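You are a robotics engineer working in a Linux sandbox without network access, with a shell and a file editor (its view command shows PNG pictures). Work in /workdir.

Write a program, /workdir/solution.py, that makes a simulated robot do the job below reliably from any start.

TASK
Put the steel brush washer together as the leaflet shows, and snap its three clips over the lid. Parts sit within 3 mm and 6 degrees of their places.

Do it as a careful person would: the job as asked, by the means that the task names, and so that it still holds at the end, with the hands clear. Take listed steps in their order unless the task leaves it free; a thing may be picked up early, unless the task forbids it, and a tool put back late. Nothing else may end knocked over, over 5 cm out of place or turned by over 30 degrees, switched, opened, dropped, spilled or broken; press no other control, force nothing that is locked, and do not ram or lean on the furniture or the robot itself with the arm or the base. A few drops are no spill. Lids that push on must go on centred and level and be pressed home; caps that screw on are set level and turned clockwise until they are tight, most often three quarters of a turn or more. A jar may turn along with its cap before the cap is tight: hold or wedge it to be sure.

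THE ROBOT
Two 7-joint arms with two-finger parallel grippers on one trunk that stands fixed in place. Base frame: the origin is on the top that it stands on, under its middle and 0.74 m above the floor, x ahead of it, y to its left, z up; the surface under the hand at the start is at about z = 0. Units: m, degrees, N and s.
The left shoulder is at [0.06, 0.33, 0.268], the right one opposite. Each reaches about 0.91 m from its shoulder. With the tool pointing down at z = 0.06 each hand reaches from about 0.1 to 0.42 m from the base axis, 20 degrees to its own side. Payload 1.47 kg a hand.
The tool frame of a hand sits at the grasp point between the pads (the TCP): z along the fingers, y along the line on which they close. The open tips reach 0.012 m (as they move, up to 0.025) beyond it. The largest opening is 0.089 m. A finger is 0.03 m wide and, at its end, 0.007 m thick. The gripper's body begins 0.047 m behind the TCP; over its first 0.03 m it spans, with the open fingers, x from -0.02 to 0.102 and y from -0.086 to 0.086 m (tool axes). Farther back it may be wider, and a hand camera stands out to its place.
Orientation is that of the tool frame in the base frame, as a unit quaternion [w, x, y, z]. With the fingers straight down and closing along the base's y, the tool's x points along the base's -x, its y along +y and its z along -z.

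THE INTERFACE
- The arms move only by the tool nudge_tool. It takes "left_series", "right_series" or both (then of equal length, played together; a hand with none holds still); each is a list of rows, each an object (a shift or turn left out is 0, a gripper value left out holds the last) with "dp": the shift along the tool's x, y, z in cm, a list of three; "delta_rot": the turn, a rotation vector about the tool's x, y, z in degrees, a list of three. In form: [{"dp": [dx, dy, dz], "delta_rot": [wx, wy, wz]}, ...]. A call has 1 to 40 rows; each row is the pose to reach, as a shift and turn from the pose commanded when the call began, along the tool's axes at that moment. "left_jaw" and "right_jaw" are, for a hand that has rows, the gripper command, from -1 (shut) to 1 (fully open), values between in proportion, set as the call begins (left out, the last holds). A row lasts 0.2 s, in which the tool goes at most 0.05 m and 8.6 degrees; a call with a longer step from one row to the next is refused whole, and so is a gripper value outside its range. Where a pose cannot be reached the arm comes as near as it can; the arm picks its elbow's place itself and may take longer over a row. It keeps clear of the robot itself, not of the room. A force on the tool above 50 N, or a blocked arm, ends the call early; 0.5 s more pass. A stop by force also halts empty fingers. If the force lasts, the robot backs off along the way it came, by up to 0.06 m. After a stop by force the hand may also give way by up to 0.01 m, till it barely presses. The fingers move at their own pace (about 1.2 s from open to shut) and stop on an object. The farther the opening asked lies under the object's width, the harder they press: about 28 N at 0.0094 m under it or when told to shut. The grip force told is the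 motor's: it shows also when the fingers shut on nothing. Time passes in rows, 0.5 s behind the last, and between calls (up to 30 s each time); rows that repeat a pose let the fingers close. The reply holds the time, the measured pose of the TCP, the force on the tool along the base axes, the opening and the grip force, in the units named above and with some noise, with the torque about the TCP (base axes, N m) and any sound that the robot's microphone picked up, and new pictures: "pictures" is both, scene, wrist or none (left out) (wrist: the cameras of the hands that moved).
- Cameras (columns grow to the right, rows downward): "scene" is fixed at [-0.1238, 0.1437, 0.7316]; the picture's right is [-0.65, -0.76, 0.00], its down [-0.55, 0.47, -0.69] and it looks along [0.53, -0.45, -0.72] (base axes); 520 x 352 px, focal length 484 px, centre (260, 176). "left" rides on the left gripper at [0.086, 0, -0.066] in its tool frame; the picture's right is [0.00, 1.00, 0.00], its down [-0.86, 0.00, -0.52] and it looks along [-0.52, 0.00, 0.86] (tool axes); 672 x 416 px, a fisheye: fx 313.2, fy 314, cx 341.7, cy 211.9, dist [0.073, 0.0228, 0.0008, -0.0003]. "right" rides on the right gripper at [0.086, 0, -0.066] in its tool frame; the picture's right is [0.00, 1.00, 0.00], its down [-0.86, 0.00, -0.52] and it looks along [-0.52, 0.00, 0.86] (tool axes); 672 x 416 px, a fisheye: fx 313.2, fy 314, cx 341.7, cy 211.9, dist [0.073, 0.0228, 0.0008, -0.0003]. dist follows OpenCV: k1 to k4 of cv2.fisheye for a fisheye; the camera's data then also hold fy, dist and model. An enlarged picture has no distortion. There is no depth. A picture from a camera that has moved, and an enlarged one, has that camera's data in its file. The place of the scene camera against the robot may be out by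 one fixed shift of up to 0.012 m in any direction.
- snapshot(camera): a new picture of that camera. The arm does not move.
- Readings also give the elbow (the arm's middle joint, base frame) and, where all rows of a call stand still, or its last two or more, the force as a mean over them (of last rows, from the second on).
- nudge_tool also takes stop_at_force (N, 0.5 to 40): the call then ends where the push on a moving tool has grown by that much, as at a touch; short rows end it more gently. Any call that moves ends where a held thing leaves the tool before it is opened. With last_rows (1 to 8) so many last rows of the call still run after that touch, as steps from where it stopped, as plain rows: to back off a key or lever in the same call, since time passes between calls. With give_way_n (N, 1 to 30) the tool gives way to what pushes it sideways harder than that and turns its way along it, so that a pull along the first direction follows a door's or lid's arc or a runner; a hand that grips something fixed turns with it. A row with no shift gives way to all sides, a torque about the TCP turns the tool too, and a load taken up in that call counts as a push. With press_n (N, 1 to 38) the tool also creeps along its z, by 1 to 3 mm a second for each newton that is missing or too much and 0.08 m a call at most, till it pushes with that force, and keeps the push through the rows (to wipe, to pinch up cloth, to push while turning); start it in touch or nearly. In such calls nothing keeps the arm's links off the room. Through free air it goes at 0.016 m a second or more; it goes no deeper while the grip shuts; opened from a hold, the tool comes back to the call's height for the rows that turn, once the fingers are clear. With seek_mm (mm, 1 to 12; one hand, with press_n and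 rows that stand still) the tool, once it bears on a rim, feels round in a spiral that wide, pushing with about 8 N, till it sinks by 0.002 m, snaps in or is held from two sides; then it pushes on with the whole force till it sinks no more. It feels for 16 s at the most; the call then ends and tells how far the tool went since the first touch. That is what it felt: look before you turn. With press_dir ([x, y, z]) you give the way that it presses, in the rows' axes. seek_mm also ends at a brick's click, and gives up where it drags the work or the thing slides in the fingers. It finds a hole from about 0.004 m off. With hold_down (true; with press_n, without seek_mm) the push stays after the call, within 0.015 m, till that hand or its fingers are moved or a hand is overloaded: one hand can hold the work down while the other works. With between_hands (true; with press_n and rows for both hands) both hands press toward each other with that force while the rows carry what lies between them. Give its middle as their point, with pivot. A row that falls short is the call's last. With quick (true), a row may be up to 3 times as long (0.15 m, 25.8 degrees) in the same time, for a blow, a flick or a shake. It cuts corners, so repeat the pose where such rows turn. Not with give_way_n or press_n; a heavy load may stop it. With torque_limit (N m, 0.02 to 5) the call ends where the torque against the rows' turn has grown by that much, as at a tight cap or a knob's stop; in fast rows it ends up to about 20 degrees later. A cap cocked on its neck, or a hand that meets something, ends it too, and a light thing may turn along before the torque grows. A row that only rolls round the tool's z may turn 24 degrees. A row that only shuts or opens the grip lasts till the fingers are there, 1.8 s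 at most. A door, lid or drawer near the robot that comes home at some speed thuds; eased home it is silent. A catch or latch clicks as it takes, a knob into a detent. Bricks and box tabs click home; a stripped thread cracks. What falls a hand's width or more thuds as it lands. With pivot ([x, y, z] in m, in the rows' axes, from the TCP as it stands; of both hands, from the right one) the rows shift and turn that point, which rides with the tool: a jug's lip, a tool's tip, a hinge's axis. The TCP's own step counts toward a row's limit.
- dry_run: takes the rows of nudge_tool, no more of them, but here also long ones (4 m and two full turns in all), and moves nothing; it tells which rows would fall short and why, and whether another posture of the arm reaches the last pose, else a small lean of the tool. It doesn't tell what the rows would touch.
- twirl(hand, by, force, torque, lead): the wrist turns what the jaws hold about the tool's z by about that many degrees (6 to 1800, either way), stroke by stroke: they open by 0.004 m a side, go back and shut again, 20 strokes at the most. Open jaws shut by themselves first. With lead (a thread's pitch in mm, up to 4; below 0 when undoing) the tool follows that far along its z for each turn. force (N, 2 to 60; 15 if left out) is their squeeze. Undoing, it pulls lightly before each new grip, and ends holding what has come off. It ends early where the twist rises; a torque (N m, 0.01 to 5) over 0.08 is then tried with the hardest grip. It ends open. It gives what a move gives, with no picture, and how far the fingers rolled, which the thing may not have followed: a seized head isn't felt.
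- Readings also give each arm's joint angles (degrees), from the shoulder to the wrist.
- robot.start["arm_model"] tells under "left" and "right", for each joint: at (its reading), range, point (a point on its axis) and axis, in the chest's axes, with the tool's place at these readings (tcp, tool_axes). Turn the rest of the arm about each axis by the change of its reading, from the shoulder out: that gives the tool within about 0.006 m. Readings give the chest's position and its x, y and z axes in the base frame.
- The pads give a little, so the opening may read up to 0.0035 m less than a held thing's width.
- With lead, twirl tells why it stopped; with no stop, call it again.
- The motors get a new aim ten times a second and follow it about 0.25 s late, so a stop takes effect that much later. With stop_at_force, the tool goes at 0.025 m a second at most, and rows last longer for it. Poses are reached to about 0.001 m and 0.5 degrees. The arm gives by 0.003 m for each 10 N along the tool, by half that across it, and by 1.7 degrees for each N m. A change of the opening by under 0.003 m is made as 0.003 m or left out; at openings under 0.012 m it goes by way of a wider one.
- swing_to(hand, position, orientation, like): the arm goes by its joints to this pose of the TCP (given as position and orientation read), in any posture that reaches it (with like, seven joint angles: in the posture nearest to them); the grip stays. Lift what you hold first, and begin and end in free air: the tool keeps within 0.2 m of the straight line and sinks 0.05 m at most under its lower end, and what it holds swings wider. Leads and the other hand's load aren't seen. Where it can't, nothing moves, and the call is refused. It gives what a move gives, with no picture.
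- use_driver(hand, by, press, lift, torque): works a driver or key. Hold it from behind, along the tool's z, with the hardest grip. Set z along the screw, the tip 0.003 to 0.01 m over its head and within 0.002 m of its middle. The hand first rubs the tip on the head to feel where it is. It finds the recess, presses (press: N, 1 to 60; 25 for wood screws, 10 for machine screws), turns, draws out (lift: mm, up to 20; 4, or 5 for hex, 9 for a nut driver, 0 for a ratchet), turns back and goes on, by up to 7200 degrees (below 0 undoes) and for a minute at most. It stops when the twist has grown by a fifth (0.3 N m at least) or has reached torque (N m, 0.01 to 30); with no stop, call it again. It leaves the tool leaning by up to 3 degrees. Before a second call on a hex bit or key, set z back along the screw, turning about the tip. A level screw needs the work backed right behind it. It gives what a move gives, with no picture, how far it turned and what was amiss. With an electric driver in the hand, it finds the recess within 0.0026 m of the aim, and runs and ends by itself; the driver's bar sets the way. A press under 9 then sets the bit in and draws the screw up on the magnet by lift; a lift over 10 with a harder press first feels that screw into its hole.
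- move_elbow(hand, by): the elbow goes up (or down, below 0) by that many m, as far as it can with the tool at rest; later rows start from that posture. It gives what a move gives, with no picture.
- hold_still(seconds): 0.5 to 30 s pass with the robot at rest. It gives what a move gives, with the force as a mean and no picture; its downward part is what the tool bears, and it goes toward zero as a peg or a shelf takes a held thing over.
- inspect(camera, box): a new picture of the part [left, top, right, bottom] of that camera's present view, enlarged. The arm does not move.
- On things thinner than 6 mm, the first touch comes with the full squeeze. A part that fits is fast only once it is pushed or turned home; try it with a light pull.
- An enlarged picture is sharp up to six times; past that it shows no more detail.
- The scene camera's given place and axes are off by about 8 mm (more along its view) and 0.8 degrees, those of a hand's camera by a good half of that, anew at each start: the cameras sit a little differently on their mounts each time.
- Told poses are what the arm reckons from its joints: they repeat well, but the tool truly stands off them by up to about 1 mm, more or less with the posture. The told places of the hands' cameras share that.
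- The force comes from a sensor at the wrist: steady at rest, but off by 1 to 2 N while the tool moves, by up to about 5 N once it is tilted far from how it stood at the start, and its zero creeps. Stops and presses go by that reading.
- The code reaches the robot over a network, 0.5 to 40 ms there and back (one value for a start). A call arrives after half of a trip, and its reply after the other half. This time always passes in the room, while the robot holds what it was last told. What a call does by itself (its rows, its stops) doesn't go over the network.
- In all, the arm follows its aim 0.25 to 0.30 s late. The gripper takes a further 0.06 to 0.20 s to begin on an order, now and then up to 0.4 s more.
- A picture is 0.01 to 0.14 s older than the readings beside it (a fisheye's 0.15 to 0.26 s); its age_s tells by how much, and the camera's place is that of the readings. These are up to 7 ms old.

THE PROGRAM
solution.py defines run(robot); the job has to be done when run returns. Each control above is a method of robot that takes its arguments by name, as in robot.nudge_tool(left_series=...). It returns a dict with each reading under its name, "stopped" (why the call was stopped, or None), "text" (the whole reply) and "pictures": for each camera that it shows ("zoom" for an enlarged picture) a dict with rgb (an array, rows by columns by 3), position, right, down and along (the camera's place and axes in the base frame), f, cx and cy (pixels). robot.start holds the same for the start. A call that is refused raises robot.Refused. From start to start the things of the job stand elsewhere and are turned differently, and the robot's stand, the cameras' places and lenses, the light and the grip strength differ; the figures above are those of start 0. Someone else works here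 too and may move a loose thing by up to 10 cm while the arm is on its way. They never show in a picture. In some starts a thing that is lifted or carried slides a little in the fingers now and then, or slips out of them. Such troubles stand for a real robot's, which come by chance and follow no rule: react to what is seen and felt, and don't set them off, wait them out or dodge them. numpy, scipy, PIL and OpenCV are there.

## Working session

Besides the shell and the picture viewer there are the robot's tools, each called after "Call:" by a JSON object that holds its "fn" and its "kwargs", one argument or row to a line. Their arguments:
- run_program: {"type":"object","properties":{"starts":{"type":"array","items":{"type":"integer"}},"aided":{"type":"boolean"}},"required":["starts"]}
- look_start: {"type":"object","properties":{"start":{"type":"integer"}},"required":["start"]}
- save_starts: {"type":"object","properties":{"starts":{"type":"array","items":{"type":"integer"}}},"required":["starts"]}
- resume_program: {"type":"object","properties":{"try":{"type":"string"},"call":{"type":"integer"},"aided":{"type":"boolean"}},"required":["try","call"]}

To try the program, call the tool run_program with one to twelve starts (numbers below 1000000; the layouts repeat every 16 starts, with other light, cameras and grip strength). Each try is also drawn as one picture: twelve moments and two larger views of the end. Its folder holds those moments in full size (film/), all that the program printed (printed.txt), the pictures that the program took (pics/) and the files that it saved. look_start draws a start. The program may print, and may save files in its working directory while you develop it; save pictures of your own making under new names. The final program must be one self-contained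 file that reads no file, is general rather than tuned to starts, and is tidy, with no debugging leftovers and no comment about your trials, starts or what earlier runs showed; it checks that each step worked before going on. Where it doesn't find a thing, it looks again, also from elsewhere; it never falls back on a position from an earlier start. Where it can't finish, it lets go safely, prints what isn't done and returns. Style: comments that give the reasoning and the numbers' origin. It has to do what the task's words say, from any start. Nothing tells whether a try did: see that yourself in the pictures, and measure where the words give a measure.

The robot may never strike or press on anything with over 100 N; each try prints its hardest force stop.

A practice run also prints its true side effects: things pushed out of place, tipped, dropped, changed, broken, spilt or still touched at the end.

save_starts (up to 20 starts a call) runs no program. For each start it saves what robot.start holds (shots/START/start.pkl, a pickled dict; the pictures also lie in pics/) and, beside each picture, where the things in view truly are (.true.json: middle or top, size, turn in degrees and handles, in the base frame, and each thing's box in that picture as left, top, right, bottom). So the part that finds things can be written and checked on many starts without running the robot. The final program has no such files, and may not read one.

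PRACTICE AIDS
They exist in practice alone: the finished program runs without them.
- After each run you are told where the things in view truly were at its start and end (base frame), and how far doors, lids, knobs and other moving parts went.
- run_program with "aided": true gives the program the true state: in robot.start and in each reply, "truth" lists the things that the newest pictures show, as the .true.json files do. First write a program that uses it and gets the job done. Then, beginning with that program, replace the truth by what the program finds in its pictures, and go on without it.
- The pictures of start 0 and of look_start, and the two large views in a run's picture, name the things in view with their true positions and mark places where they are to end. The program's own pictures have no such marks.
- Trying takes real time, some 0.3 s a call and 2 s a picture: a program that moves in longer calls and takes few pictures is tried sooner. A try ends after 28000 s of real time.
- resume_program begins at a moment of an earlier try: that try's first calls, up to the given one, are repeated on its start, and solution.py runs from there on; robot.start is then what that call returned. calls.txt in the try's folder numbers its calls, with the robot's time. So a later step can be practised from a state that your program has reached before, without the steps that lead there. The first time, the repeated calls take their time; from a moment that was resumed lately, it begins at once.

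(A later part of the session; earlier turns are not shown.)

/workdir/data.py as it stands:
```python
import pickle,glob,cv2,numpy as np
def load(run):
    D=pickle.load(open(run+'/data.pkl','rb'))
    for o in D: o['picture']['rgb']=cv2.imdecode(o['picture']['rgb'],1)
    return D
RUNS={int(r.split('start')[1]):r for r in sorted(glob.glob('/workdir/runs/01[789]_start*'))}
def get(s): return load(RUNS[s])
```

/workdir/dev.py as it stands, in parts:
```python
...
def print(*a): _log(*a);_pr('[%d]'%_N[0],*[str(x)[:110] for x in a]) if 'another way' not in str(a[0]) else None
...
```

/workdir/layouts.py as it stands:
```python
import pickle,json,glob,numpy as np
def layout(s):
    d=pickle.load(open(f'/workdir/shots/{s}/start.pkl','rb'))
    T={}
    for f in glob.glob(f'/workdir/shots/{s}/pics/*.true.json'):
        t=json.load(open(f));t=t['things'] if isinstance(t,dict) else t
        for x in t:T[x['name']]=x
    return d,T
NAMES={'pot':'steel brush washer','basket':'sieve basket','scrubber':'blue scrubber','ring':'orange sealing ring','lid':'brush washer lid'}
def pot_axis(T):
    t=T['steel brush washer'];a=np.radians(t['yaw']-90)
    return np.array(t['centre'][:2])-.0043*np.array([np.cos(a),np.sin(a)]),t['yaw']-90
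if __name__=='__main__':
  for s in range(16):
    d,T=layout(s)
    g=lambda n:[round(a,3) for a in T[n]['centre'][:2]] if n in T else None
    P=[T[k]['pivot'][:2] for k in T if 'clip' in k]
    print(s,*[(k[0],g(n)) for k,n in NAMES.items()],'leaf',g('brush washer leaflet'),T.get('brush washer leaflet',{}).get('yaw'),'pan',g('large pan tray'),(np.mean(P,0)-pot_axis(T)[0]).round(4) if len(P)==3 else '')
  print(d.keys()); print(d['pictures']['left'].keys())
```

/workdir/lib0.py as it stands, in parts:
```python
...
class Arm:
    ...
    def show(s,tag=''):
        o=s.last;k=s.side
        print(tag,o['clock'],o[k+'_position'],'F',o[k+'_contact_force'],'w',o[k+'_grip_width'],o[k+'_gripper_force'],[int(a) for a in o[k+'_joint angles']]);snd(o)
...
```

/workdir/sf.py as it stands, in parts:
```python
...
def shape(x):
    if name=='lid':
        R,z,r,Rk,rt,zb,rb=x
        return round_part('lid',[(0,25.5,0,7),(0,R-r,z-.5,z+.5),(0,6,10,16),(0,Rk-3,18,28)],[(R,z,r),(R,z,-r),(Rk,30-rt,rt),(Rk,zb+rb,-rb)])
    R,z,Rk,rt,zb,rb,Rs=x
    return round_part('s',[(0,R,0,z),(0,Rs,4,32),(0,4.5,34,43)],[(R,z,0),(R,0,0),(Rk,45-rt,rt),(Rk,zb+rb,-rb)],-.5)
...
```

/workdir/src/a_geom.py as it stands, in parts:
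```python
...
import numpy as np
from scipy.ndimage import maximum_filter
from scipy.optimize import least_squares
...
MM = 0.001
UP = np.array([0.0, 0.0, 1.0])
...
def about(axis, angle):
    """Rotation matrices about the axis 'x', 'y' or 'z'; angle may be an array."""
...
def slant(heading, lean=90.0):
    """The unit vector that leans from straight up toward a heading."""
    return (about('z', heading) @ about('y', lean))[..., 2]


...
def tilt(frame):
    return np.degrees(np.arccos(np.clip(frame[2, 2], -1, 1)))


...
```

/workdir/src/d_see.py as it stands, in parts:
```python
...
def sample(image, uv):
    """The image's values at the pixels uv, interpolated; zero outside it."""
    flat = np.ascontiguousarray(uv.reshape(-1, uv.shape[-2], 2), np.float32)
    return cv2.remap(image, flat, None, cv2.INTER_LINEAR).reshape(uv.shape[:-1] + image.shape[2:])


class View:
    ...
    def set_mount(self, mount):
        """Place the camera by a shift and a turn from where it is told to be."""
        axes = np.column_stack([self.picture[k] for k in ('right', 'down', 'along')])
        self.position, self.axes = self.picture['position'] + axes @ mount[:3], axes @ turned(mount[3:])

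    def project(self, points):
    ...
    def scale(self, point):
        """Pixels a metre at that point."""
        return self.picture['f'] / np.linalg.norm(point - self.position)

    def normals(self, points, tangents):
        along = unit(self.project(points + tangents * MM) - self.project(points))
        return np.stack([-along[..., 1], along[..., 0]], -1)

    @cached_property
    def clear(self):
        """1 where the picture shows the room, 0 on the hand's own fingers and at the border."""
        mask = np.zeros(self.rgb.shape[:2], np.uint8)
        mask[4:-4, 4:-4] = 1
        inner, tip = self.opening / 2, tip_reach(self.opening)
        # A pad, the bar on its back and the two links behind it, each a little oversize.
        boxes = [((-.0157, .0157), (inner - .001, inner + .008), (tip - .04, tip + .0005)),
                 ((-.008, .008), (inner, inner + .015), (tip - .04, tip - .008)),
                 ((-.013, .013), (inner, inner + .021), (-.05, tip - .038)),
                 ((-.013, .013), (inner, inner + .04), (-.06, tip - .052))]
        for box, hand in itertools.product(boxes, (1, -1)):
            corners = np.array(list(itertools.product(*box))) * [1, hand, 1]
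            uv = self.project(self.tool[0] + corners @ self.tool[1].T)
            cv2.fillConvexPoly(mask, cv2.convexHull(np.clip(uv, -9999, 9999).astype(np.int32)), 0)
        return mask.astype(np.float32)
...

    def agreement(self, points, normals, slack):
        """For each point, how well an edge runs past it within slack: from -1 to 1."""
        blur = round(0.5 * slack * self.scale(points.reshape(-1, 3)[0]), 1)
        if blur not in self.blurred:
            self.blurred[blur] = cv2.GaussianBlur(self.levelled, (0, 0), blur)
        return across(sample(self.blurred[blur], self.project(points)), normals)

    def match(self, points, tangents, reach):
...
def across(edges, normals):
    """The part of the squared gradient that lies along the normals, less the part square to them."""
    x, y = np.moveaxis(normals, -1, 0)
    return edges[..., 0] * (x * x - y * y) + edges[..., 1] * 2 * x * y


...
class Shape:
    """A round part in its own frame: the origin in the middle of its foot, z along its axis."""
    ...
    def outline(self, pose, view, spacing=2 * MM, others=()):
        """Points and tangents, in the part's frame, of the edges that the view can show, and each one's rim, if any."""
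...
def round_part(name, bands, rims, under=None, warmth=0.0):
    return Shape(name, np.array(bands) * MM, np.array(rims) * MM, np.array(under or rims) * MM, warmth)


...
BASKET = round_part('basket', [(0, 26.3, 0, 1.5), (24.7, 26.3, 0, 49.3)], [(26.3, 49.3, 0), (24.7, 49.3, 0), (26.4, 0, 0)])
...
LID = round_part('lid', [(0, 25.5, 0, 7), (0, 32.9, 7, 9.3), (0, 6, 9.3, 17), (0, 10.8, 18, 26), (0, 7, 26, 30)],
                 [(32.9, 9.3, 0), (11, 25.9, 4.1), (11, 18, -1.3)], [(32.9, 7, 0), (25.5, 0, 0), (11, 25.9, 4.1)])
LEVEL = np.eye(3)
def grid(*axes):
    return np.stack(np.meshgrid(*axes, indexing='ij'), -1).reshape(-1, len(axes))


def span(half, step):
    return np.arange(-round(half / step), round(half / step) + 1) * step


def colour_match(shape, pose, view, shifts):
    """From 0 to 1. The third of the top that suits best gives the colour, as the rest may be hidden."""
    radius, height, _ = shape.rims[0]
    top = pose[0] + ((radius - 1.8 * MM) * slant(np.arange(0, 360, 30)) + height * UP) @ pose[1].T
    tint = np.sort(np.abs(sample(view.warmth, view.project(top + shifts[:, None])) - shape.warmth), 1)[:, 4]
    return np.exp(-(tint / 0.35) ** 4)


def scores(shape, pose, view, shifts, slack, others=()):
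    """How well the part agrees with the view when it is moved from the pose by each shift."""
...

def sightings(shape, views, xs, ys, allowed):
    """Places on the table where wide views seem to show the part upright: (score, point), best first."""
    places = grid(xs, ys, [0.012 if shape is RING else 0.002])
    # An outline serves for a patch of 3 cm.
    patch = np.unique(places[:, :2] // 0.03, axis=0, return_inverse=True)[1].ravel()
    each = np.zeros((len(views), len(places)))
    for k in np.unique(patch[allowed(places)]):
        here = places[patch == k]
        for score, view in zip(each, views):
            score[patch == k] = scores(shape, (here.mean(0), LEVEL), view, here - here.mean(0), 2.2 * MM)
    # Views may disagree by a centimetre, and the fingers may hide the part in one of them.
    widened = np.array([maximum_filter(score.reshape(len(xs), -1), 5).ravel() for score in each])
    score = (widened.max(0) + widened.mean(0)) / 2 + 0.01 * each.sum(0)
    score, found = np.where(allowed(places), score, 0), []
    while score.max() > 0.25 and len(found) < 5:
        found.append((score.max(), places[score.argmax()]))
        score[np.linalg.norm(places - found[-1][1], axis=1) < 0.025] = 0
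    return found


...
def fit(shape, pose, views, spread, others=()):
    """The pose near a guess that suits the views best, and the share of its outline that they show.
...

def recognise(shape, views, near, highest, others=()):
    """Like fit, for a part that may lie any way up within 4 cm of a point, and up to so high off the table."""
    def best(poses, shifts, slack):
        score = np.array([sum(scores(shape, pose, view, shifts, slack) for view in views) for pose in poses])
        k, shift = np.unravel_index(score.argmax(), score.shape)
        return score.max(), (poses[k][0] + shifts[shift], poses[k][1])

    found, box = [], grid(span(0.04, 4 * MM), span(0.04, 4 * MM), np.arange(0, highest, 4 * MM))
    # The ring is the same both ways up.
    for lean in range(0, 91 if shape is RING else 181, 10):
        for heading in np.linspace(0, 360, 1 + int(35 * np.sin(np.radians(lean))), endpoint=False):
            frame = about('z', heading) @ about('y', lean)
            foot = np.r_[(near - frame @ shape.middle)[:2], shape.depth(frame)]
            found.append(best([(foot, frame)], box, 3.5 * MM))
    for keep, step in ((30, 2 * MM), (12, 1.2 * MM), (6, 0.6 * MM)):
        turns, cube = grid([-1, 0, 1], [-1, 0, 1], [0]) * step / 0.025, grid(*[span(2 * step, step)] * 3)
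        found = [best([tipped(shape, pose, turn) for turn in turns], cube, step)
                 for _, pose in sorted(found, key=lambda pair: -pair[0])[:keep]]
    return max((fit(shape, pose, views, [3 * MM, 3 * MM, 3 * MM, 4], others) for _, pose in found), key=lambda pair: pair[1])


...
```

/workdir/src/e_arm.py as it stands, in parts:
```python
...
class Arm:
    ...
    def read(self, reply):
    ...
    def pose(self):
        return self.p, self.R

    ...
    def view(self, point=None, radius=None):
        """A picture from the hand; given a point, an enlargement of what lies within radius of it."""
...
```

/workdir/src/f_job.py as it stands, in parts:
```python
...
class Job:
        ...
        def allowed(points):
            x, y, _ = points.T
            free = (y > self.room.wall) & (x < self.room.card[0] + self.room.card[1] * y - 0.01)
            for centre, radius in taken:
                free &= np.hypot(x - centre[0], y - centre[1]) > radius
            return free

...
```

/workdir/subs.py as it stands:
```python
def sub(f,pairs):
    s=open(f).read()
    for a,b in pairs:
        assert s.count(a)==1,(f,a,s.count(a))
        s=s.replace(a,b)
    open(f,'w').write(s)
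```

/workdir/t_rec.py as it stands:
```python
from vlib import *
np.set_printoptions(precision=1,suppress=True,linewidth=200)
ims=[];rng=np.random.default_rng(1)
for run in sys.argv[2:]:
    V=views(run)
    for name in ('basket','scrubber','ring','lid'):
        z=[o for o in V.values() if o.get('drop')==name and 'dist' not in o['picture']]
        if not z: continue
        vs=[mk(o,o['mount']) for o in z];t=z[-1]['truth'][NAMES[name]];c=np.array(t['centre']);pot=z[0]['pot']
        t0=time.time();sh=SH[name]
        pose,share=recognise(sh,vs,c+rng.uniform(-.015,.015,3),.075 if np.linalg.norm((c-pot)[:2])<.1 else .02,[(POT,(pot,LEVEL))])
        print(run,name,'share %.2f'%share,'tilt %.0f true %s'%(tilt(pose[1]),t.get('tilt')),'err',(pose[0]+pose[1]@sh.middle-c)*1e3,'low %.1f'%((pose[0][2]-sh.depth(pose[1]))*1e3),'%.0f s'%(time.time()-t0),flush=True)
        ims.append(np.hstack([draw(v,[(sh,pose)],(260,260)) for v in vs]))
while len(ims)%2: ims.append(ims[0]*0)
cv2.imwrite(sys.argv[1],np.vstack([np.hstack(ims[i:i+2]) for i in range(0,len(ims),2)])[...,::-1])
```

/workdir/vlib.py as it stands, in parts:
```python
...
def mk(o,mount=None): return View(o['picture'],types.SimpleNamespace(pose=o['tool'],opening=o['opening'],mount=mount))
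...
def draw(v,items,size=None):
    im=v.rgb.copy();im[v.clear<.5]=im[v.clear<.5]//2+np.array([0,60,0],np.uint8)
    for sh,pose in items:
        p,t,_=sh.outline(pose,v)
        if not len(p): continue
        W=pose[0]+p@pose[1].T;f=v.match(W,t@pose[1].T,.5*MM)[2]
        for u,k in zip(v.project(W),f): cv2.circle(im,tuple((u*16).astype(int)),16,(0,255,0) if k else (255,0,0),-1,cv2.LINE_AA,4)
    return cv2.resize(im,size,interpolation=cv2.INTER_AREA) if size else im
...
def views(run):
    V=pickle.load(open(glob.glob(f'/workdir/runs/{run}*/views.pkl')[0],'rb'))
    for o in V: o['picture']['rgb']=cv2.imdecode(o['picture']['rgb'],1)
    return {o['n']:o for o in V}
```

```bash
cd /workdir && python -c "
import cv2,numpy as np
cv2.imwrite('pics/show.png',np.vstack([cv2.imread('pics/r1.png')[[*range(0,260)]+[*range(520,1040)]],cv2.imread('pics/r2.png')[520:]]))"
```

```text
(no output)
```

View /workdir/pics/show.png

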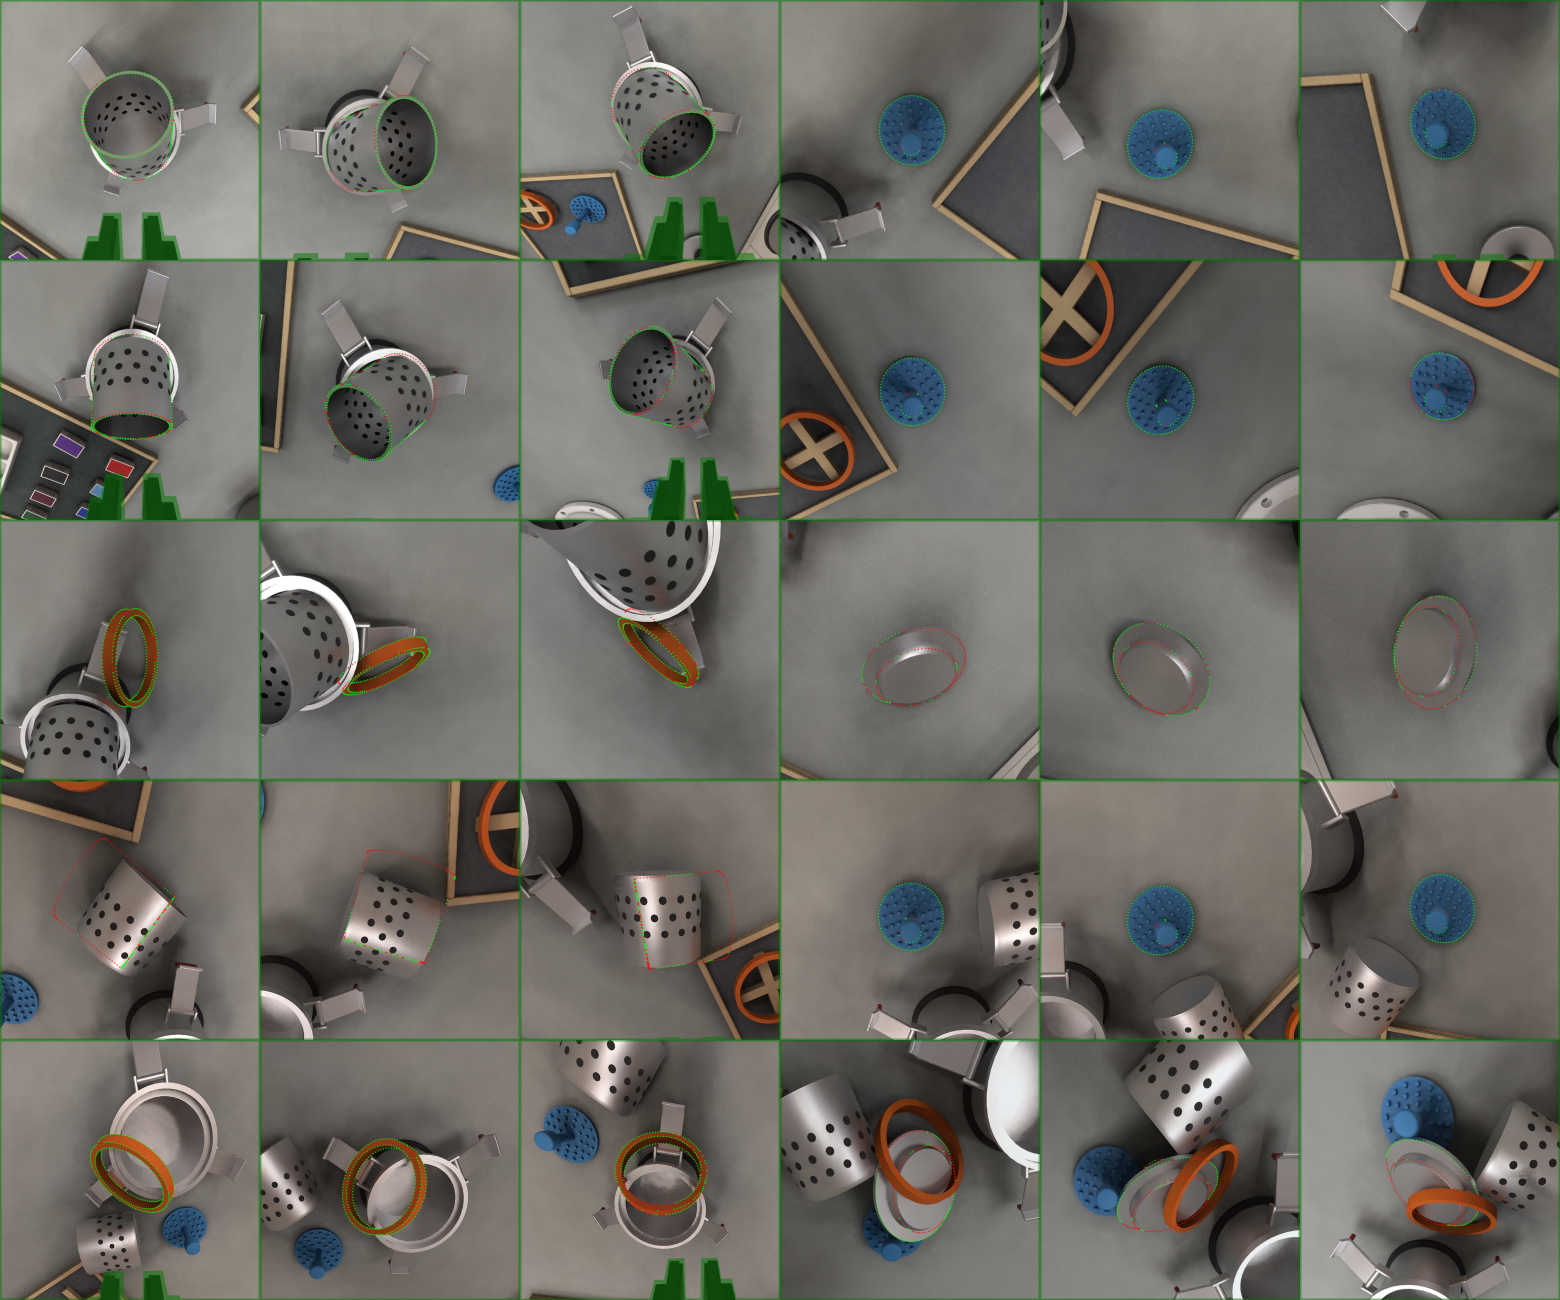

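```bash
cd /workdir && cat > /tmp/a.py <<'E'
import sys;sys.path.insert(0,'/workdir')
from vlib import *
np.set_printoptions(precision=2,suppress=True,linewidth=200)
def get(run,name):
    V=views(run);z=[o for o in V.values() if o.get('drop')==name and 'dist' not in o['picture']]
    return [mk(o,o['mount']) for o in z],z[-1]['truth'][NAMES[name]]
vs,t=get('031_start12','basket');c=np.array(t['centre'])
res=[]
for h in range(0,360,3):
    F=about('z',h)@about('y',90);pose=(c-F@BASKET.middle,F);sh=grid(*[span(.002,.001)]*3)
    s=sum(scores(BASKET,pose,v,sh,1.2*MM) for v in vs);res.append((s.max(),h,(pose[0]+sh[s.argmax()],F)))
res.sort(key=lambda r:-r[0]);print([(round(r[0],2),r[1]) for r in res[:8]])
p,share=fit(BASKET,res[0][2],vs,[3*MM]*3+[4]);print(share,tilt(p[1]),[sum(scores(BASKET,p,v,np.zeros((1,3)),s*MM) for v in vs) for s in (3.5,2,1.2,.6)])
a=[draw(v,[(BASKET,p)])[130:530,130:530] for v in vs]
e=np.linalg.norm(vs[1].levelled,axis=-1);a.append(np.dstack([(e*255).astype(np.uint8)]*3)[130:530,130:530])
vs,t=get('031_start10','lid');c=np.array(t['centre'])
p,share=recognise(LID,vs,c,.008)
for r in (24.5,25,25.5,26,26.3,26.6,27):
  row=[]
  for z in (-.5,0,.5,1,1.5,2):
    S=Shape('lid',LID.bands*0,LID.rims,np.array([[r,z,0]])*MM,0);row.append(sum(scores(S,p,v,np.zeros((1,3)),.4*MM)[0] for v in vs)/3)
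  print(r,np.array(row))
b=[draw(v,[(LID,p)])[130:530,130:530] for v in vs]
e=np.linalg.norm(vs[1].levelled,axis=-1);b.append(np.dstack([(e*255).astype(np.uint8)]*3)[130:530,130:530])
cv2.imwrite('/workdir/pics/show.png',np.vstack([np.hstack(a),np.hstack(b)])[...,::-1])
E
python /tmp/a.py
```

```text
[(np.float64(0.99), 240), (np.float64(0.97), 60), (np.float64(0.85), 237), (np.float64(0.82), 57), (np.float64(0.77), 243), (np.float64(0.75), 63), (np.float64(0.66), 330), (np.float64(0.65), 234)]
0.4679160725388842 90.74972144318467 [array([0.63]), array([0.85]), array([1.06]), array([1.25])]
24.5 [0.27 0.3  0.3  0.25 0.19 0.16]
25 [0.29 0.29 0.31 0.3  0.25 0.2 ]
25.5 [0.28 0.29 0.3  0.29 0.26 0.22]
26 [0.26 0.27 0.26 0.26 0.26 0.22]
26.3 [0.24 0.24 0.23 0.23 0.23 0.2 ]
26.6 [0.23 0.22 0.22 0.21 0.2  0.2 ]
27 [0.22 0.21 0.2  0.18 0.18 0.19]
```

View /workdir/pics/show.png

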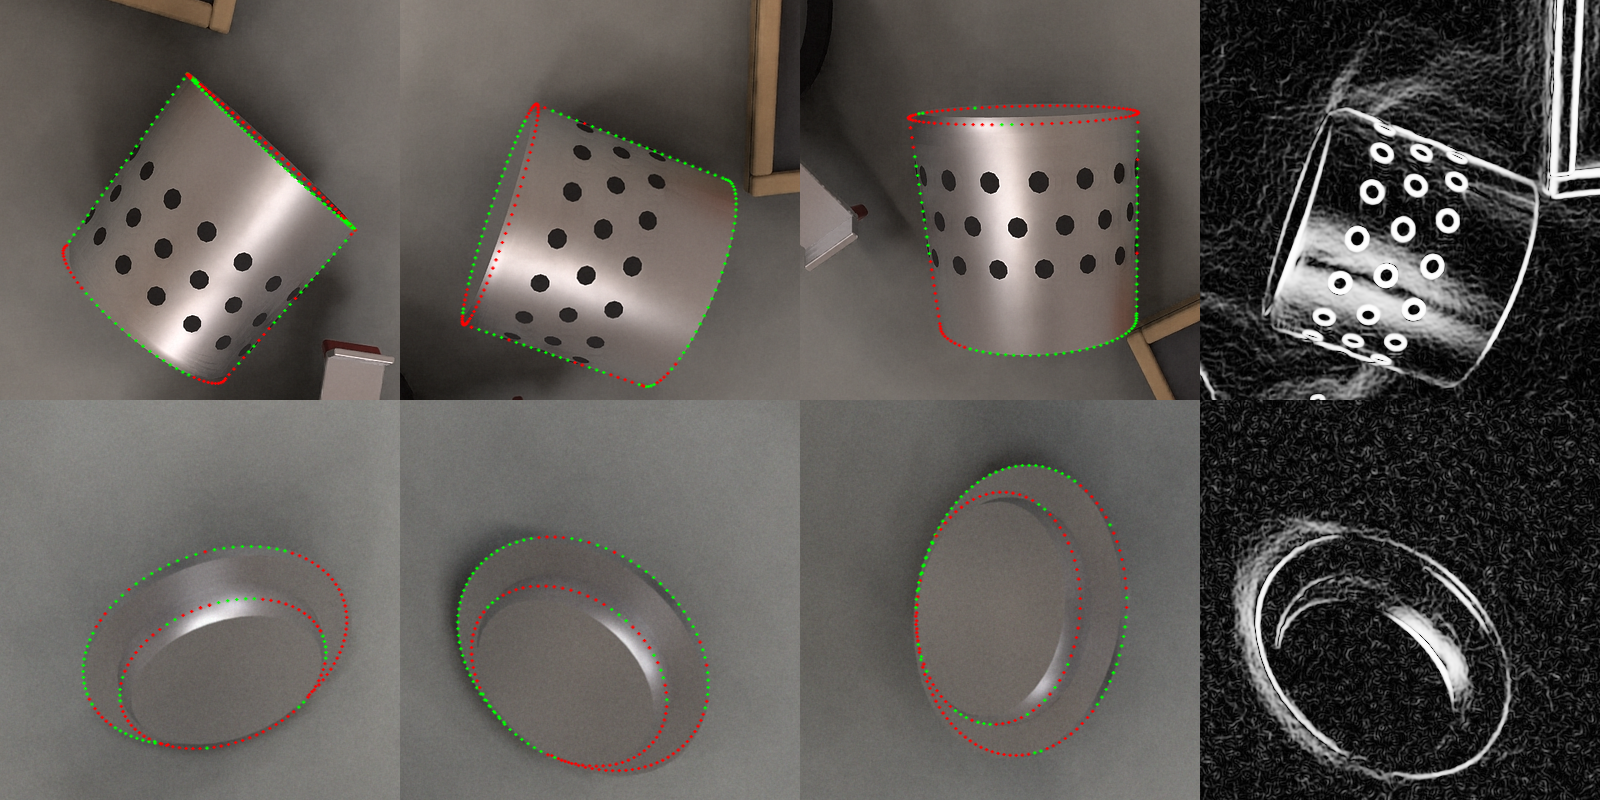

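```bash
cd /workdir && cat > /tmp/a.py <<'E'
import sys;sys.path.insert(0,'/workdir')
from vlib import *
np.set_printoptions(precision=2,suppress=True,linewidth=200)
def get(run,name):
    V=views(run);z=[o for o in V.values() if o.get('drop')==name and 'dist' not in o['picture']]
    return [mk(o,o['mount']) for o in z],z[-1]['truth'][NAMES[name]]
vs,t=get('031_start12','basket');c=np.array(t['centre'])
F=about('z',60)@about('y',90);p=(c-F@BASKET.middle,F)
for s in (2,1,.5): 
    sh=grid(*[span(2*s*MM,s*MM)]*3);p=(p[0]+sh[sum(scores(BASKET,p,v,sh,s*MM) for v in vs).argmax()],F)
p,share=fit(BASKET,p,vs,[3*MM]*3+[4]);print(share,tilt(p[1]),[sum(scores(BASKET,p,v,np.zeros((1,3)),s*MM) for v in vs) for s in (3.5,2,1.2,.6)])
a=np.arange(120,240,1.);out=[]
for z in np.arange(2,48,1.):
    P=p[0]+(.0263*slant(a)+UP*z*MM)@p[1].T
    out.append((z,np.mean([ (sample(v.rgb.astype(np.float32),v.project(P)).mean(-1)<55).mean() for v in vs]).round(2)))
print([(float(z),float(k)) for z,k in out if k>0])
for run in ('031_start10','031_start12'):
  vs,t=get(run,'lid');c=np.array(t['centre'])
  p,share=recognise(LID,vs,c,.008)
  S=Shape('lid',LID.bands,LID.rims,np.array([[32.9,7,0]])*MM,0);p,sh=fit(S,p,vs,[3*MM]*3+[4]);print(run,tilt(p[1]),sh,(p[0]+p[1]@LID.middle-c)*1e3)
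  for r in (22.5,23,23.5,24,24.5,25,25.5,26):
    row=[]
    for z in (-1.5,-1,-.5,0,.5,1,1.5,2,6,7):
      S=Shape('lid',LID.bands*0,LID.rims,np.array([[r,z,0]])*MM,0);row.append(sum(scores(S,p,v,np.zeros((1,3)),.4*MM)[0] for v in vs)/3)
    print(r,np.array(row))
E
OMP_NUM_THREADS=1 python /tmp/a.py
```

```text
0.3624037032444063 90.48654700822418 [array([0.56]), array([0.76]), array([0.9]), array([1.01])]
[(17.0, 0.09), (18.0, 0.37), (19.0, 0.41), (20.0, 0.36), (21.0, 0.12), (26.0, 0.05), (27.0, 0.32), (28.0, 0.38), (29.0, 0.32), (30.0, 0.12), (35.0, 0.05), (36.0, 0.35), (37.0, 0.42), (38.0, 0.39), (39.0, 0.16), (47.0, 0.01)]
031_start10 142.53255121490102 0.3084926357928743 [-0.28 -0.05 -1.58]
22.5 [0.3  0.22 0.16 0.11 0.09 0.1  0.1  0.1  0.1  0.09]
23 [0.28 0.26 0.23 0.18 0.14 0.14 0.14 0.13 0.1  0.11]
23.5 [0.25 0.25 0.27 0.25 0.2  0.17 0.15 0.15 0.1  0.09]
24 [0.26 0.26 0.27 0.28 0.24 0.19 0.17 0.16 0.1  0.06]
24.5 [0.24 0.26 0.27 0.3  0.31 0.26 0.2  0.16 0.09 0.08]
25 [0.25 0.27 0.28 0.29 0.32 0.31 0.27 0.21 0.09 0.06]
25.5 [0.25 0.25 0.27 0.29 0.29 0.3  0.28 0.23 0.08 0.06]
26 [0.26 0.26 0.26 0.26 0.25 0.26 0.28 0.24 0.07 0.04]
031_start12 139.37071729979914 0.43132363012038083 [0.53 0.03 0.51]
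22.5 [0.16 0.18 0.2  0.25 0.25 0.21 0.2  0.18 0.02 0.01]
23 [0.19 0.26 0.37 0.46 0.46 0.34 0.25 0.19 0.04 0.01]
23.5 [0.22 0.33 0.48 0.51 0.46 0.39 0.26 0.19 0.02 0.03]
24 [0.26 0.34 0.38 0.36 0.33 0.29 0.23 0.18 0.03 0.05]
24.5 [0.28 0.29 0.26 0.24 0.25 0.27 0.27 0.22 0.06 0.15]
25 [0.23 0.21 0.18 0.2  0.24 0.27 0.31 0.3  0.14 0.27]
25.5 [0.17 0.14 0.15 0.17 0.22 0.25 0.24 0.25 0.28 0.31]
26 [0.13 0.12 0.12 0.14 0.16 0.2  0.2  0.18 0.31 0.23]
```

```bash
cd /workdir && python - <<'P'
from subs import sub
sub('src/d_see.py',[
("[(32.9, 7, 0), (25.5, 0, 0), (11, 25.9, 4.1)])","[(32.9, 7, 0), (23.5, 0, 0), (11, 25.9, 4.1)])\n# The rows of holes in the basket's wall.\nHOLES = round_part('holes', BASKET.bands / MM, [(26.3, 19, 0), (26.3, 28, 0), (26.3, 37, 0)])"),
("""    def agreement(self, points, normals, slack):
        \"\"\"For each point, how well an edge runs past it within slack: from -1 to 1.\"\"\"
        blur = round(0.5 * slack * self.scale(points.reshape(-1, 3)[0]), 1)
        if blur not in self.blurred:
            self.blurred[blur] = cv2.GaussianBlur(self.levelled, (0, 0), blur)
        return across(sample(self.blurred[blur], self.project(points)), normals)
""","""    def agreement(self, points, normals, slack):
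        \"\"\"For each point, how well an edge runs past it within slack: from -1 to 1.\"\"\"
        blur = round(0.5 * slack * self.scale(points.reshape(-1, 3)[0]), 1)
        if blur not in self.blurred:
            self.blurred[blur] = cv2.GaussianBlur(self.levelled, (0, 0), blur)
        return across(sample(self.blurred[blur], self.project(points)), normals)
"""),
("""    def agreement(self, points,""",'''    @cached_property
    def dots(self):
        """High where edges run all ways within 2 mm, as round small holes do, for a look from 0.2 m."""
        blur = 2 * MM * self.picture['f'] / 0.2
        strength = cv2.GaussianBlur(np.linalg.norm(self.levelled, axis=-1), (0, 0), blur)
        return strength - np.linalg.norm(cv2.GaussianBlur(self.levelled, (0, 0), blur), axis=-1)

    def agreement(self, points,'''),
("""    def best(poses, shifts, slack):
        score = np.array([sum(scores(shape, pose, view, shifts, slack) for view in views) for pose in poses])
""",'''    def merit(pose, view, shifts, slack):
        score = scores(shape, pose, view, shifts, slack)
        if shape is BASKET:
            # Lying down it has a faint outline, and only its holes tell one end from the other.
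            points, _, row = HOLES.outline(pose, view, 8 * MM)
            if row.any():
                rows = pose[0] + points[row > 0] @ pose[1].T
                score += sample(view.dots, view.project(rows + shifts[:, None])).mean(1)
        return score

    def best(poses, shifts, slack):
        score = np.array([sum(merit(pose, view, shifts, slack) for view in views) for pose in poses])
'''),
("""    return max((fit(shape, pose, views, [3 * MM, 3 * MM, 3 * MM, 4], others) for _, pose in found), key=lambda pair: pair[1])
""","""    global _FOUND;_FOUND=found
    return fit(shape, max(found, key=lambda pair: pair[0])[1], views, [3 * MM, 3 * MM, 3 * MM, 4], others)
""")])
sub('t_rec.py',[("'%.0f s'%(time.time()-t0),","'%.0f s'%(time.time()-t0),'fine %.2f'%(sum(scores(sh,pose,v,np.zeros((1,3)),.6*MM)[0] for v in vs)/3),[(round(float(s)/3,2),int(tilt(p[1]))) for s,p in sys.modules['vlib']._FOUND],")])
P
export OMP_NUM_THREADS=1 OPENBLAS_NUM_THREADS=1; python t_rec.py pics/r1.png 031_start9 031_start10 > /tmp/r1.txt 2>&1 & python t_rec.py pics/r2.png 031_start11 031_start12; wait; cat /tmp/r1.txt;  python -c "
import cv2,numpy as np
cv2.imwrite('pics/show.png',np.vstack([cv2.imread('pics/r1.png')[780:1040],cv2.imread('pics/r2.png')[260:]]))"
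```

```text
031_start11 basket share 0.39 tilt 173 true 0 err [ 1.6  2.7 -2.2] low -5.0 43 s fine 0.71 [(0.91, 174), (0.92, 179), (0.93, 172), (0.91, 178), (0.91, 178), (0.89, 7)]
031_start11 scrubber share 0.75 tilt 0 true 0 err [-0.2 -0.7 -0.3] low 6.1 19 s fine 0.76 [(0.74, 0), (0.68, 6), (0.65, 16), (0.65, 15), (0.63, 22), (0.66, 3)]
031_start11 ring share 0.77 tilt 1 true 0 err [ -0.9 -33.8 -84.2] low -1.1 17 s fine 0.95 [(0.95, 1), (0.95, 1), (0.95, 0), (0.95, 1), (0.95, 1), (0.95, 1)]
031_start11 lid share 0.36 tilt 155 true 0 err [-57.7  53.   -6.1] low -7.7 9 s fine 0.64 [(0.65, 155), (0.62, 137), (0.63, 139), (0.61, 136), (0.61, 133), (0.58, 134)]
031_start12 basket share 0.37 tilt 79 true 90 err [11.1 -9.6  7.6] low 3.1 44 s fine 0.44 [(0.58, 78), (0.59, 78), (0.59, 78), (0.59, 97), (0.59, 90), (0.56, 78)]
031_start12 scrubber share 0.78 tilt 1 true 0 err [ 0.6 -0.5  0.1] low 0.2 26 s fine 0.82 [(0.81, 1), (0.81, 1), (0.77, 3), (0.77, 3), (0.76, 8), (0.74, 11)]
031_start12 ring share 0.88 tilt 47 true 47 err [-0.3 -0.4  0.2] low 38.9 27 s fine 0.87 [(0.84, 47), (0.84, 47), (0.85, 47), (0.84, 47), (0.6, 51), (0.55, 51)]
031_start12 lid share 0.61 tilt 139 true 139 err [0.5 0.  0.4] low 0.3 38 s fine 0.59 [(0.5, 140), (0.56, 139), (0.41, 104), (0.45, 40), (0.42, 136), (0.41, 135)]
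031_start9 basket share 0.66 tilt 41 true 41 err [ 0.2 -0.5  0.4] low 40.5 42 s fine 0.71 [(0.87, 137), (0.87, 136), (0.87, 137), (0.9, 40), (0.85, 138), (0.82, 140)]
031_start9 scrubber share 0.86 tilt 0 true 0 err [ 1.1 -0.4 -0.6] low -0.3 8 s fine 0.80 [(0.75, 1), (0.78, 1), (0.78, 1), (0.72, 4), (0.79, 1), (0.66, 14)]
031_start9 ring share 0.20 tilt 16 true 0 err [-37.7  39.6 -51.5] low 23.9 20 s fine 0.38 [(0.38, 15), (0.36, 17), (0.36, 21), (0.36, 21), (0.35, 21), (0.35, 22)]
031_start9 lid share 0.85 tilt 0 true 0 err [ 2.3 -1.8 -0.6] low -0.8 9 s fine 0.97 [(0.94, 1), (0.93, 1), (0.93, 1), (0.94, 1), (0.95, 1), (0.94, 1)]
031_start10 basket share 0.45 tilt 135 true 45 err [-0.2  1.2 -0.9] low 40.0 39 s fine 0.64 [(0.89, 134), (0.88, 134), (0.89, 134), (0.87, 134), (0.89, 45), (0.87, 45)]
031_start10 scrubber share 0.72 tilt 1 true 0 err [-0.2  0.6 -0.1] low 0.1 8 s fine 0.82 [(0.83, 1), (0.83, 1), (0.81, 1), (0.8, 4), (0.82, 1), (0.74, 15)]
031_start10 ring share 0.87 tilt 61 true 61 err [-0.6  0.6 -0.9] low -1.7 28 s fine 0.83 [(0.81, 60), (0.81, 60), (0.5, 70), (0.51, 70), (0.46, 77), (0.64, 58)]
031_start10 lid share 0.48 tilt 140 true 140 err [ 0.4 -0.1  0.6] low 0.8 15 s fine 0.42 [(0.4, 140), (0.38, 142), (0.35, 145), (0.36, 142), (0.36, 39), (0.36, 37)]
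```

View /workdir/pics/show.png

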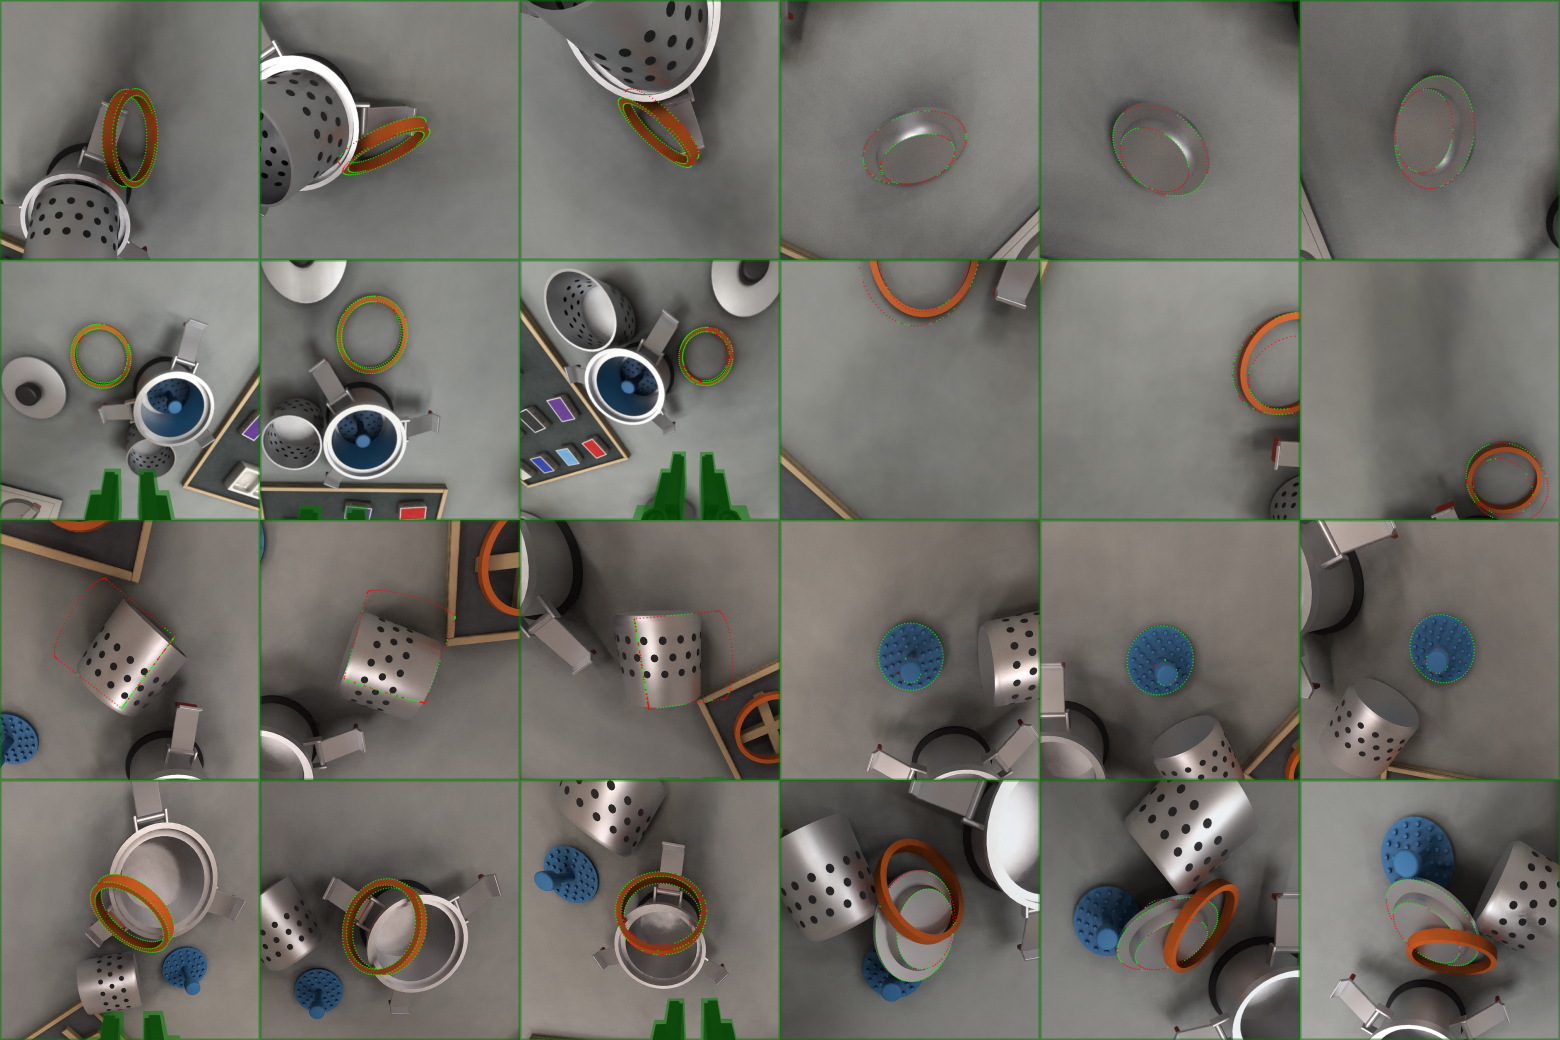

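```bash
cd /workdir && python - <<'P'
import re
s=open('src/d_see.py').read()
a=s.index("    @cached_property\n    def dots");b=s.index("    def agreement(self")
s=s[:a]+'''    @cached_property
    def dots(self):
        """About 1 along a row of the basket's holes, 3.5 mm wide and 10 mm apart, in a look from 0.2 m."""
        grey, size = self.rgb.mean(-1).astype(np.float32), MM * self.picture['f'] / 0.2
        around = cv2.morphologyEx(grey, cv2.MORPH_CLOSE, np.ones((int(5 * size),) * 2))
        dark = (grey < 0.6 * around).astype(np.float32)
        # Thin dark lines are worn away by the opening.
        dark = cv2.morphologyEx(dark, cv2.MORPH_OPEN, np.ones((int(1.2 * size),) * 2))
        return cv2.GaussianBlur(4 * dark, (0, 0), 1.5 * size)

'''+s[b:]
a=s.index("def recognise(");b=s.index("    found, box = [], grid(span(0.04")
s=s[:a]+'''def merit(shape, pose, view, shifts, slack):
    """Like scores, but by the length of outline borne out, so that different ways up can be compared."""
    spacing = max(2 * slack, 3 * MM)
    points, tangents, _ = shape.outline(pose, view, spacing)
    if len(points) < 8:
        return np.zeros(len(shifts))
    points = pose[0] + points @ pose[1].T
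    uv, normals = view.project(points) / view.scale(points[0]), view.normals(points, tangents @ pose[1].T)
    # Points that crowd onto one edge, as those of a circle seen from the side, share its weight.
    apart = uv[:, None] - uv
    crowd = np.exp(-(np.sum(apart * normals[:, None], -1) / slack) ** 2 - np.sum(apart ** 2, -1) / spacing ** 2).sum(1)
    edges = view.agreement(points + shifts[:, None], normals, slack) * colour_match(shape, pose, view, shifts)[:, None]
    length = (edges - 0.15) @ (1.77 * spacing / crowd)
    if shape is BASKET:
        # Lying down it has a faint outline, and only its holes tell one end from the other.
        points, _, row = HOLES.outline(pose, view, 5 * MM)
        if row.any():
            rows = pose[0] + points[row > 0] @ pose[1].T
            length += (sample(view.dots, view.project(rows + shifts[:, None])) - 0.3).sum(1) * 2.5 * MM
    return length


def recognise(shape, views, near, highest, others=()):
    """Like fit, for a part that may lie any way up within 4 cm of a point, and up to so high off the table."""
    def best(poses, shifts, slack):
        score = np.array([sum(merit(shape, pose, view, shifts, slack) for view in views) for pose in poses])
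        k, shift = np.unravel_index(score.argmax(), score.shape)
        return score.max(), (poses[k][0] + shifts[shift], poses[k][1])

'''+s[b:]
open('src/d_see.py','w').write(s)
from subs import sub
sub('t_rec.py',[("round(float(s)/3,2)","round(float(s)/3*1e3)")])
P
export OMP_NUM_THREADS=1 OPENBLAS_NUM_THREADS=1; python t_rec.py pics/r1.png 031_start9 031_start10 > /tmp/r1.txt 2>&1 & python t_rec.py pics/r2.png 031_start11 031_start12; wait; cat /tmp/r1.txt
```

```text
031_start11 basket share 0.75 tilt 0 true 0 err [ 0.6 -0.  -0.2] low 0.0 64 s fine 0.79 [(251, 8), (252, 8), (243, 7), (256, 5), (236, 11), (237, 11)]
031_start11 scrubber share 0.75 tilt 0 true 0 err [-0.2 -0.7 -0.3] low 6.1 23 s fine 0.76 [(127, 0), (118, 1), (117, 1), (101, 16), (99, 15), (98, 24)]
031_start11 ring share 0.71 tilt 1 true 0 err [ -0.8 -34.  -83.5] low -0.8 27 s fine 0.95 [(439, 7), (444, 7), (437, 7), (441, 3), (436, 10), (420, 13)]
031_start11 lid share 0.30 tilt 137 true 0 err [-58.4  52.8  -6.2] low -9.4 11 s fine 0.62 [(138, 137), (135, 136), (124, 136), (123, 140), (124, 133), (125, 141)]
031_start12 basket share 0.32 tilt 93 true 90 err [-0.4 -1.8 -1.5] low -3.2 60 s fine 0.34 [(155, 92), (152, 90), (151, 92), (148, 90), (152, 88), (112, 88)]
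031_start12 scrubber share 0.81 tilt 0 true 0 err [ 0.4 -0.6  0. ] low 0.4 23 s fine 0.82 [(135, 0), (132, 1), (124, 1), (127, 1), (122, 1), (113, 11)]
031_start12 ring share 0.86 tilt 47 true 47 err [-0.3 -0.4  0.2] low 38.9 23 s fine 0.87 [(385, 47), (390, 47), (383, 47), (394, 46), (243, 51), (228, 54)]
031_start12 lid share 0.61 tilt 139 true 139 err [0.5 0.  0.4] low 0.3 27 s fine 0.59 [(120, 141), (142, 139), (92, 134), (95, 136), (74, 135), (75, 142)]
031_start9 basket share 0.66 tilt 41 true 41 err [ 0.2 -0.5  0.4] low 40.5 62 s fine 0.71 [(260, 40), (257, 40), (196, 136), (196, 136), (187, 138), (258, 39)]
031_start9 scrubber share 0.84 tilt 0 true 0 err [ 1.  -0.4 -0.6] low -0.3 9 s fine 0.80 [(128, 0), (118, 1), (124, 1), (120, 1), (128, 1), (105, 4)]
031_start9 ring share 0.20 tilt 62 true 0 err [-38.4  34.  -51.1] low 7.8 28 s fine 0.39 [(145, 61), (137, 18), (136, 63), (130, 23), (130, 23), (135, 22)]
031_start9 lid share 0.86 tilt 1 true 0 err [ 2.3 -1.8 -0.6] low -0.8 11 s fine 0.96 [(271, 1), (266, 1), (267, 1), (259, 1), (258, 1), (258, 1)]
031_start10 basket share 0.49 tilt 45 true 45 err [-0.   1.1 -0.4] low 40.6 59 s fine 0.69 [(220, 133), (272, 45), (219, 133), (198, 134), (256, 45), (245, 44)]
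031_start10 scrubber share 0.68 tilt 0 true 0 err [-0.1  0.9 -0.2] low 0.2 9 s fine 0.81 [(138, 0), (132, 1), (120, 17), (138, 1), (129, 1), (117, 14)]
031_start10 ring share 0.87 tilt 61 true 61 err [-0.6  0.6 -0.9] low -1.7 27 s fine 0.83 [(329, 60), (329, 60), (319, 61), (254, 61), (156, 53), (151, 53)]
031_start10 lid share 0.48 tilt 140 true 140 err [ 0.4 -0.1  0.6] low 0.8 10 s fine 0.42 [(90, 140), (87, 142), (76, 145), (78, 142), (68, 145), (60, 141)]
```

```bash
cd /workdir && python - <<'P'
from subs import sub
sub('src/a_geom.py',[("from scipy.ndimage import maximum_filter","from scipy.ndimage import gaussian_filter, maximum_filter")])
sub('src/d_see.py',[
("""    global _FOUND;_FOUND=found
""",""),
("""def sightings(shape, views, xs, ys, allowed):
    \"\"\"Places on the table where wide views seem to show the part upright: (score, point), best first.\"\"\"
""","""def peaks(places, score, least):
    \"\"\"Up to three places, well apart, that score more than least; the best first.\"\"\"
    found = []
    while score.max() > least and len(found) < 3:
        found.append(places[score.argmax()])
        score = score * (np.linalg.norm(places - found[-1], axis=1) > 0.04)
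    return found


def changes(before, after, xs, ys, allowed):
    \"\"\"Places on the table where wide views show edges that earlier ones did not, whatever lies there.\"\"\"
    places = grid(xs, ys, [0.015])

    def edginess(view, unseen):
        uv = view.project(places)
        strength = sample(np.linalg.norm(view.levelled, axis=-1), uv)
        return np.where(sample(view.clear, uv) < 1, unseen, strength).reshape(len(xs), -1)

    # Old edges may seem to have moved by 5 mm. A part's faint outline gives 0.03 or more, noise 0.005.
    old = maximum_filter(np.min([edginess(view, 1) for view in before], 0), 5)
    new = [gaussian_filter(np.maximum(edginess(view, 0) - old, 0), 6).ravel() for view in after]
    global _NEW;_NEW=new,old
    return peaks(places, allowed(places) * np.mean(new, 0), 0.015)


def sightings(shape, views, xs, ys, allowed):
    \"\"\"Places on the table where wide views seem to show the part upright.\"\"\"
"""),
("""    score, found = np.where(allowed(places), score, 0), []
    while score.max() > 0.25 and len(found) < 5:
        found.append((score.max(), places[score.argmax()]))
        score[np.linalg.norm(places - found[-1][1], axis=1) < 0.025] = 0
    return found
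""","""    return peaks(places, allowed(places) * score, 0.25)
""")])
sub('t_rec.py',[("[(round(float(s)/3*1e3),int(tilt(p[1]))) for s,p in sys.modules['vlib']._FOUND],","")])
P
cat > t_chg.py <<'E'
from vlib import *
import vlib
np.set_printoptions(precision=0,suppress=True,linewidth=200)
ims=[];xs,ys=np.arange(.06,.58,.0025),np.arange(-.72,.16,.0025)
for run in sys.argv[1:]:
    V=views(run);W=[o for o in V.values() if 'dist' in o['picture']]
    before=[mk(o,o['mount']) for o in W[:2]];after=[mk(o,o['mount']) for o in W[-2:]]
    for v in before: v.set_mount(W[-1]['mount'])
    P=changes(before,after,xs,ys,lambda p:(p[:,0]<.46)&(p[:,1]>-.5)&(np.hypot(p[:,0]-.06,p[:,1]+.33)>.09));new,old=vlib._NEW
    m=np.mean(new,0).reshape(len(xs),-1)
    print(run,[(p[:2]*1e3,round(float(m[round((p[0]-.06)/.0025),round((p[1]+.72)/.0025)]),3)) for p in P])
    r=[sample(v.rgb,v.project(grid(xs,ys,[.015])).reshape(len(xs),-1,2)) for v in after]
    ims.append(np.hstack(r+[np.dstack([np.clip(x,0,255).astype(np.uint8)]*3) for x in (old*255,m*2550)]))
cv2.imwrite('pics/show.png',np.vstack(ims)[...,::-1])
E
python t_chg.py 031_start9 031_start10 031_start11 031_start12 030_start8
```

```text
Traceback (most recent call last):
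  File "/workdir/t_chg.py", line 9, in <module>
    P=changes(before,after,xs,ys,lambda p:(p[:,0]<.46)&(p[:,1]>-.5)&(np.hypot(p[:,0]-.06,p[:,1]+.33)>.09));new,old=vlib._NEW
  File "<string>", line 627, in changes
  File "<string>", line 623, in edginess
  File "<string>", line 393, in sample
cv2.error: OpenCV(4.12.0) /io/opencv/modules/imgproc/src/imgwarp.cpp:1713: error: (-215:Assertion failed) dst.cols < SHRT_MAX && dst.rows < SHRT_MAX && src.cols < SHRT_MAX && src.rows < SHRT_MAX in function 'remap'
```

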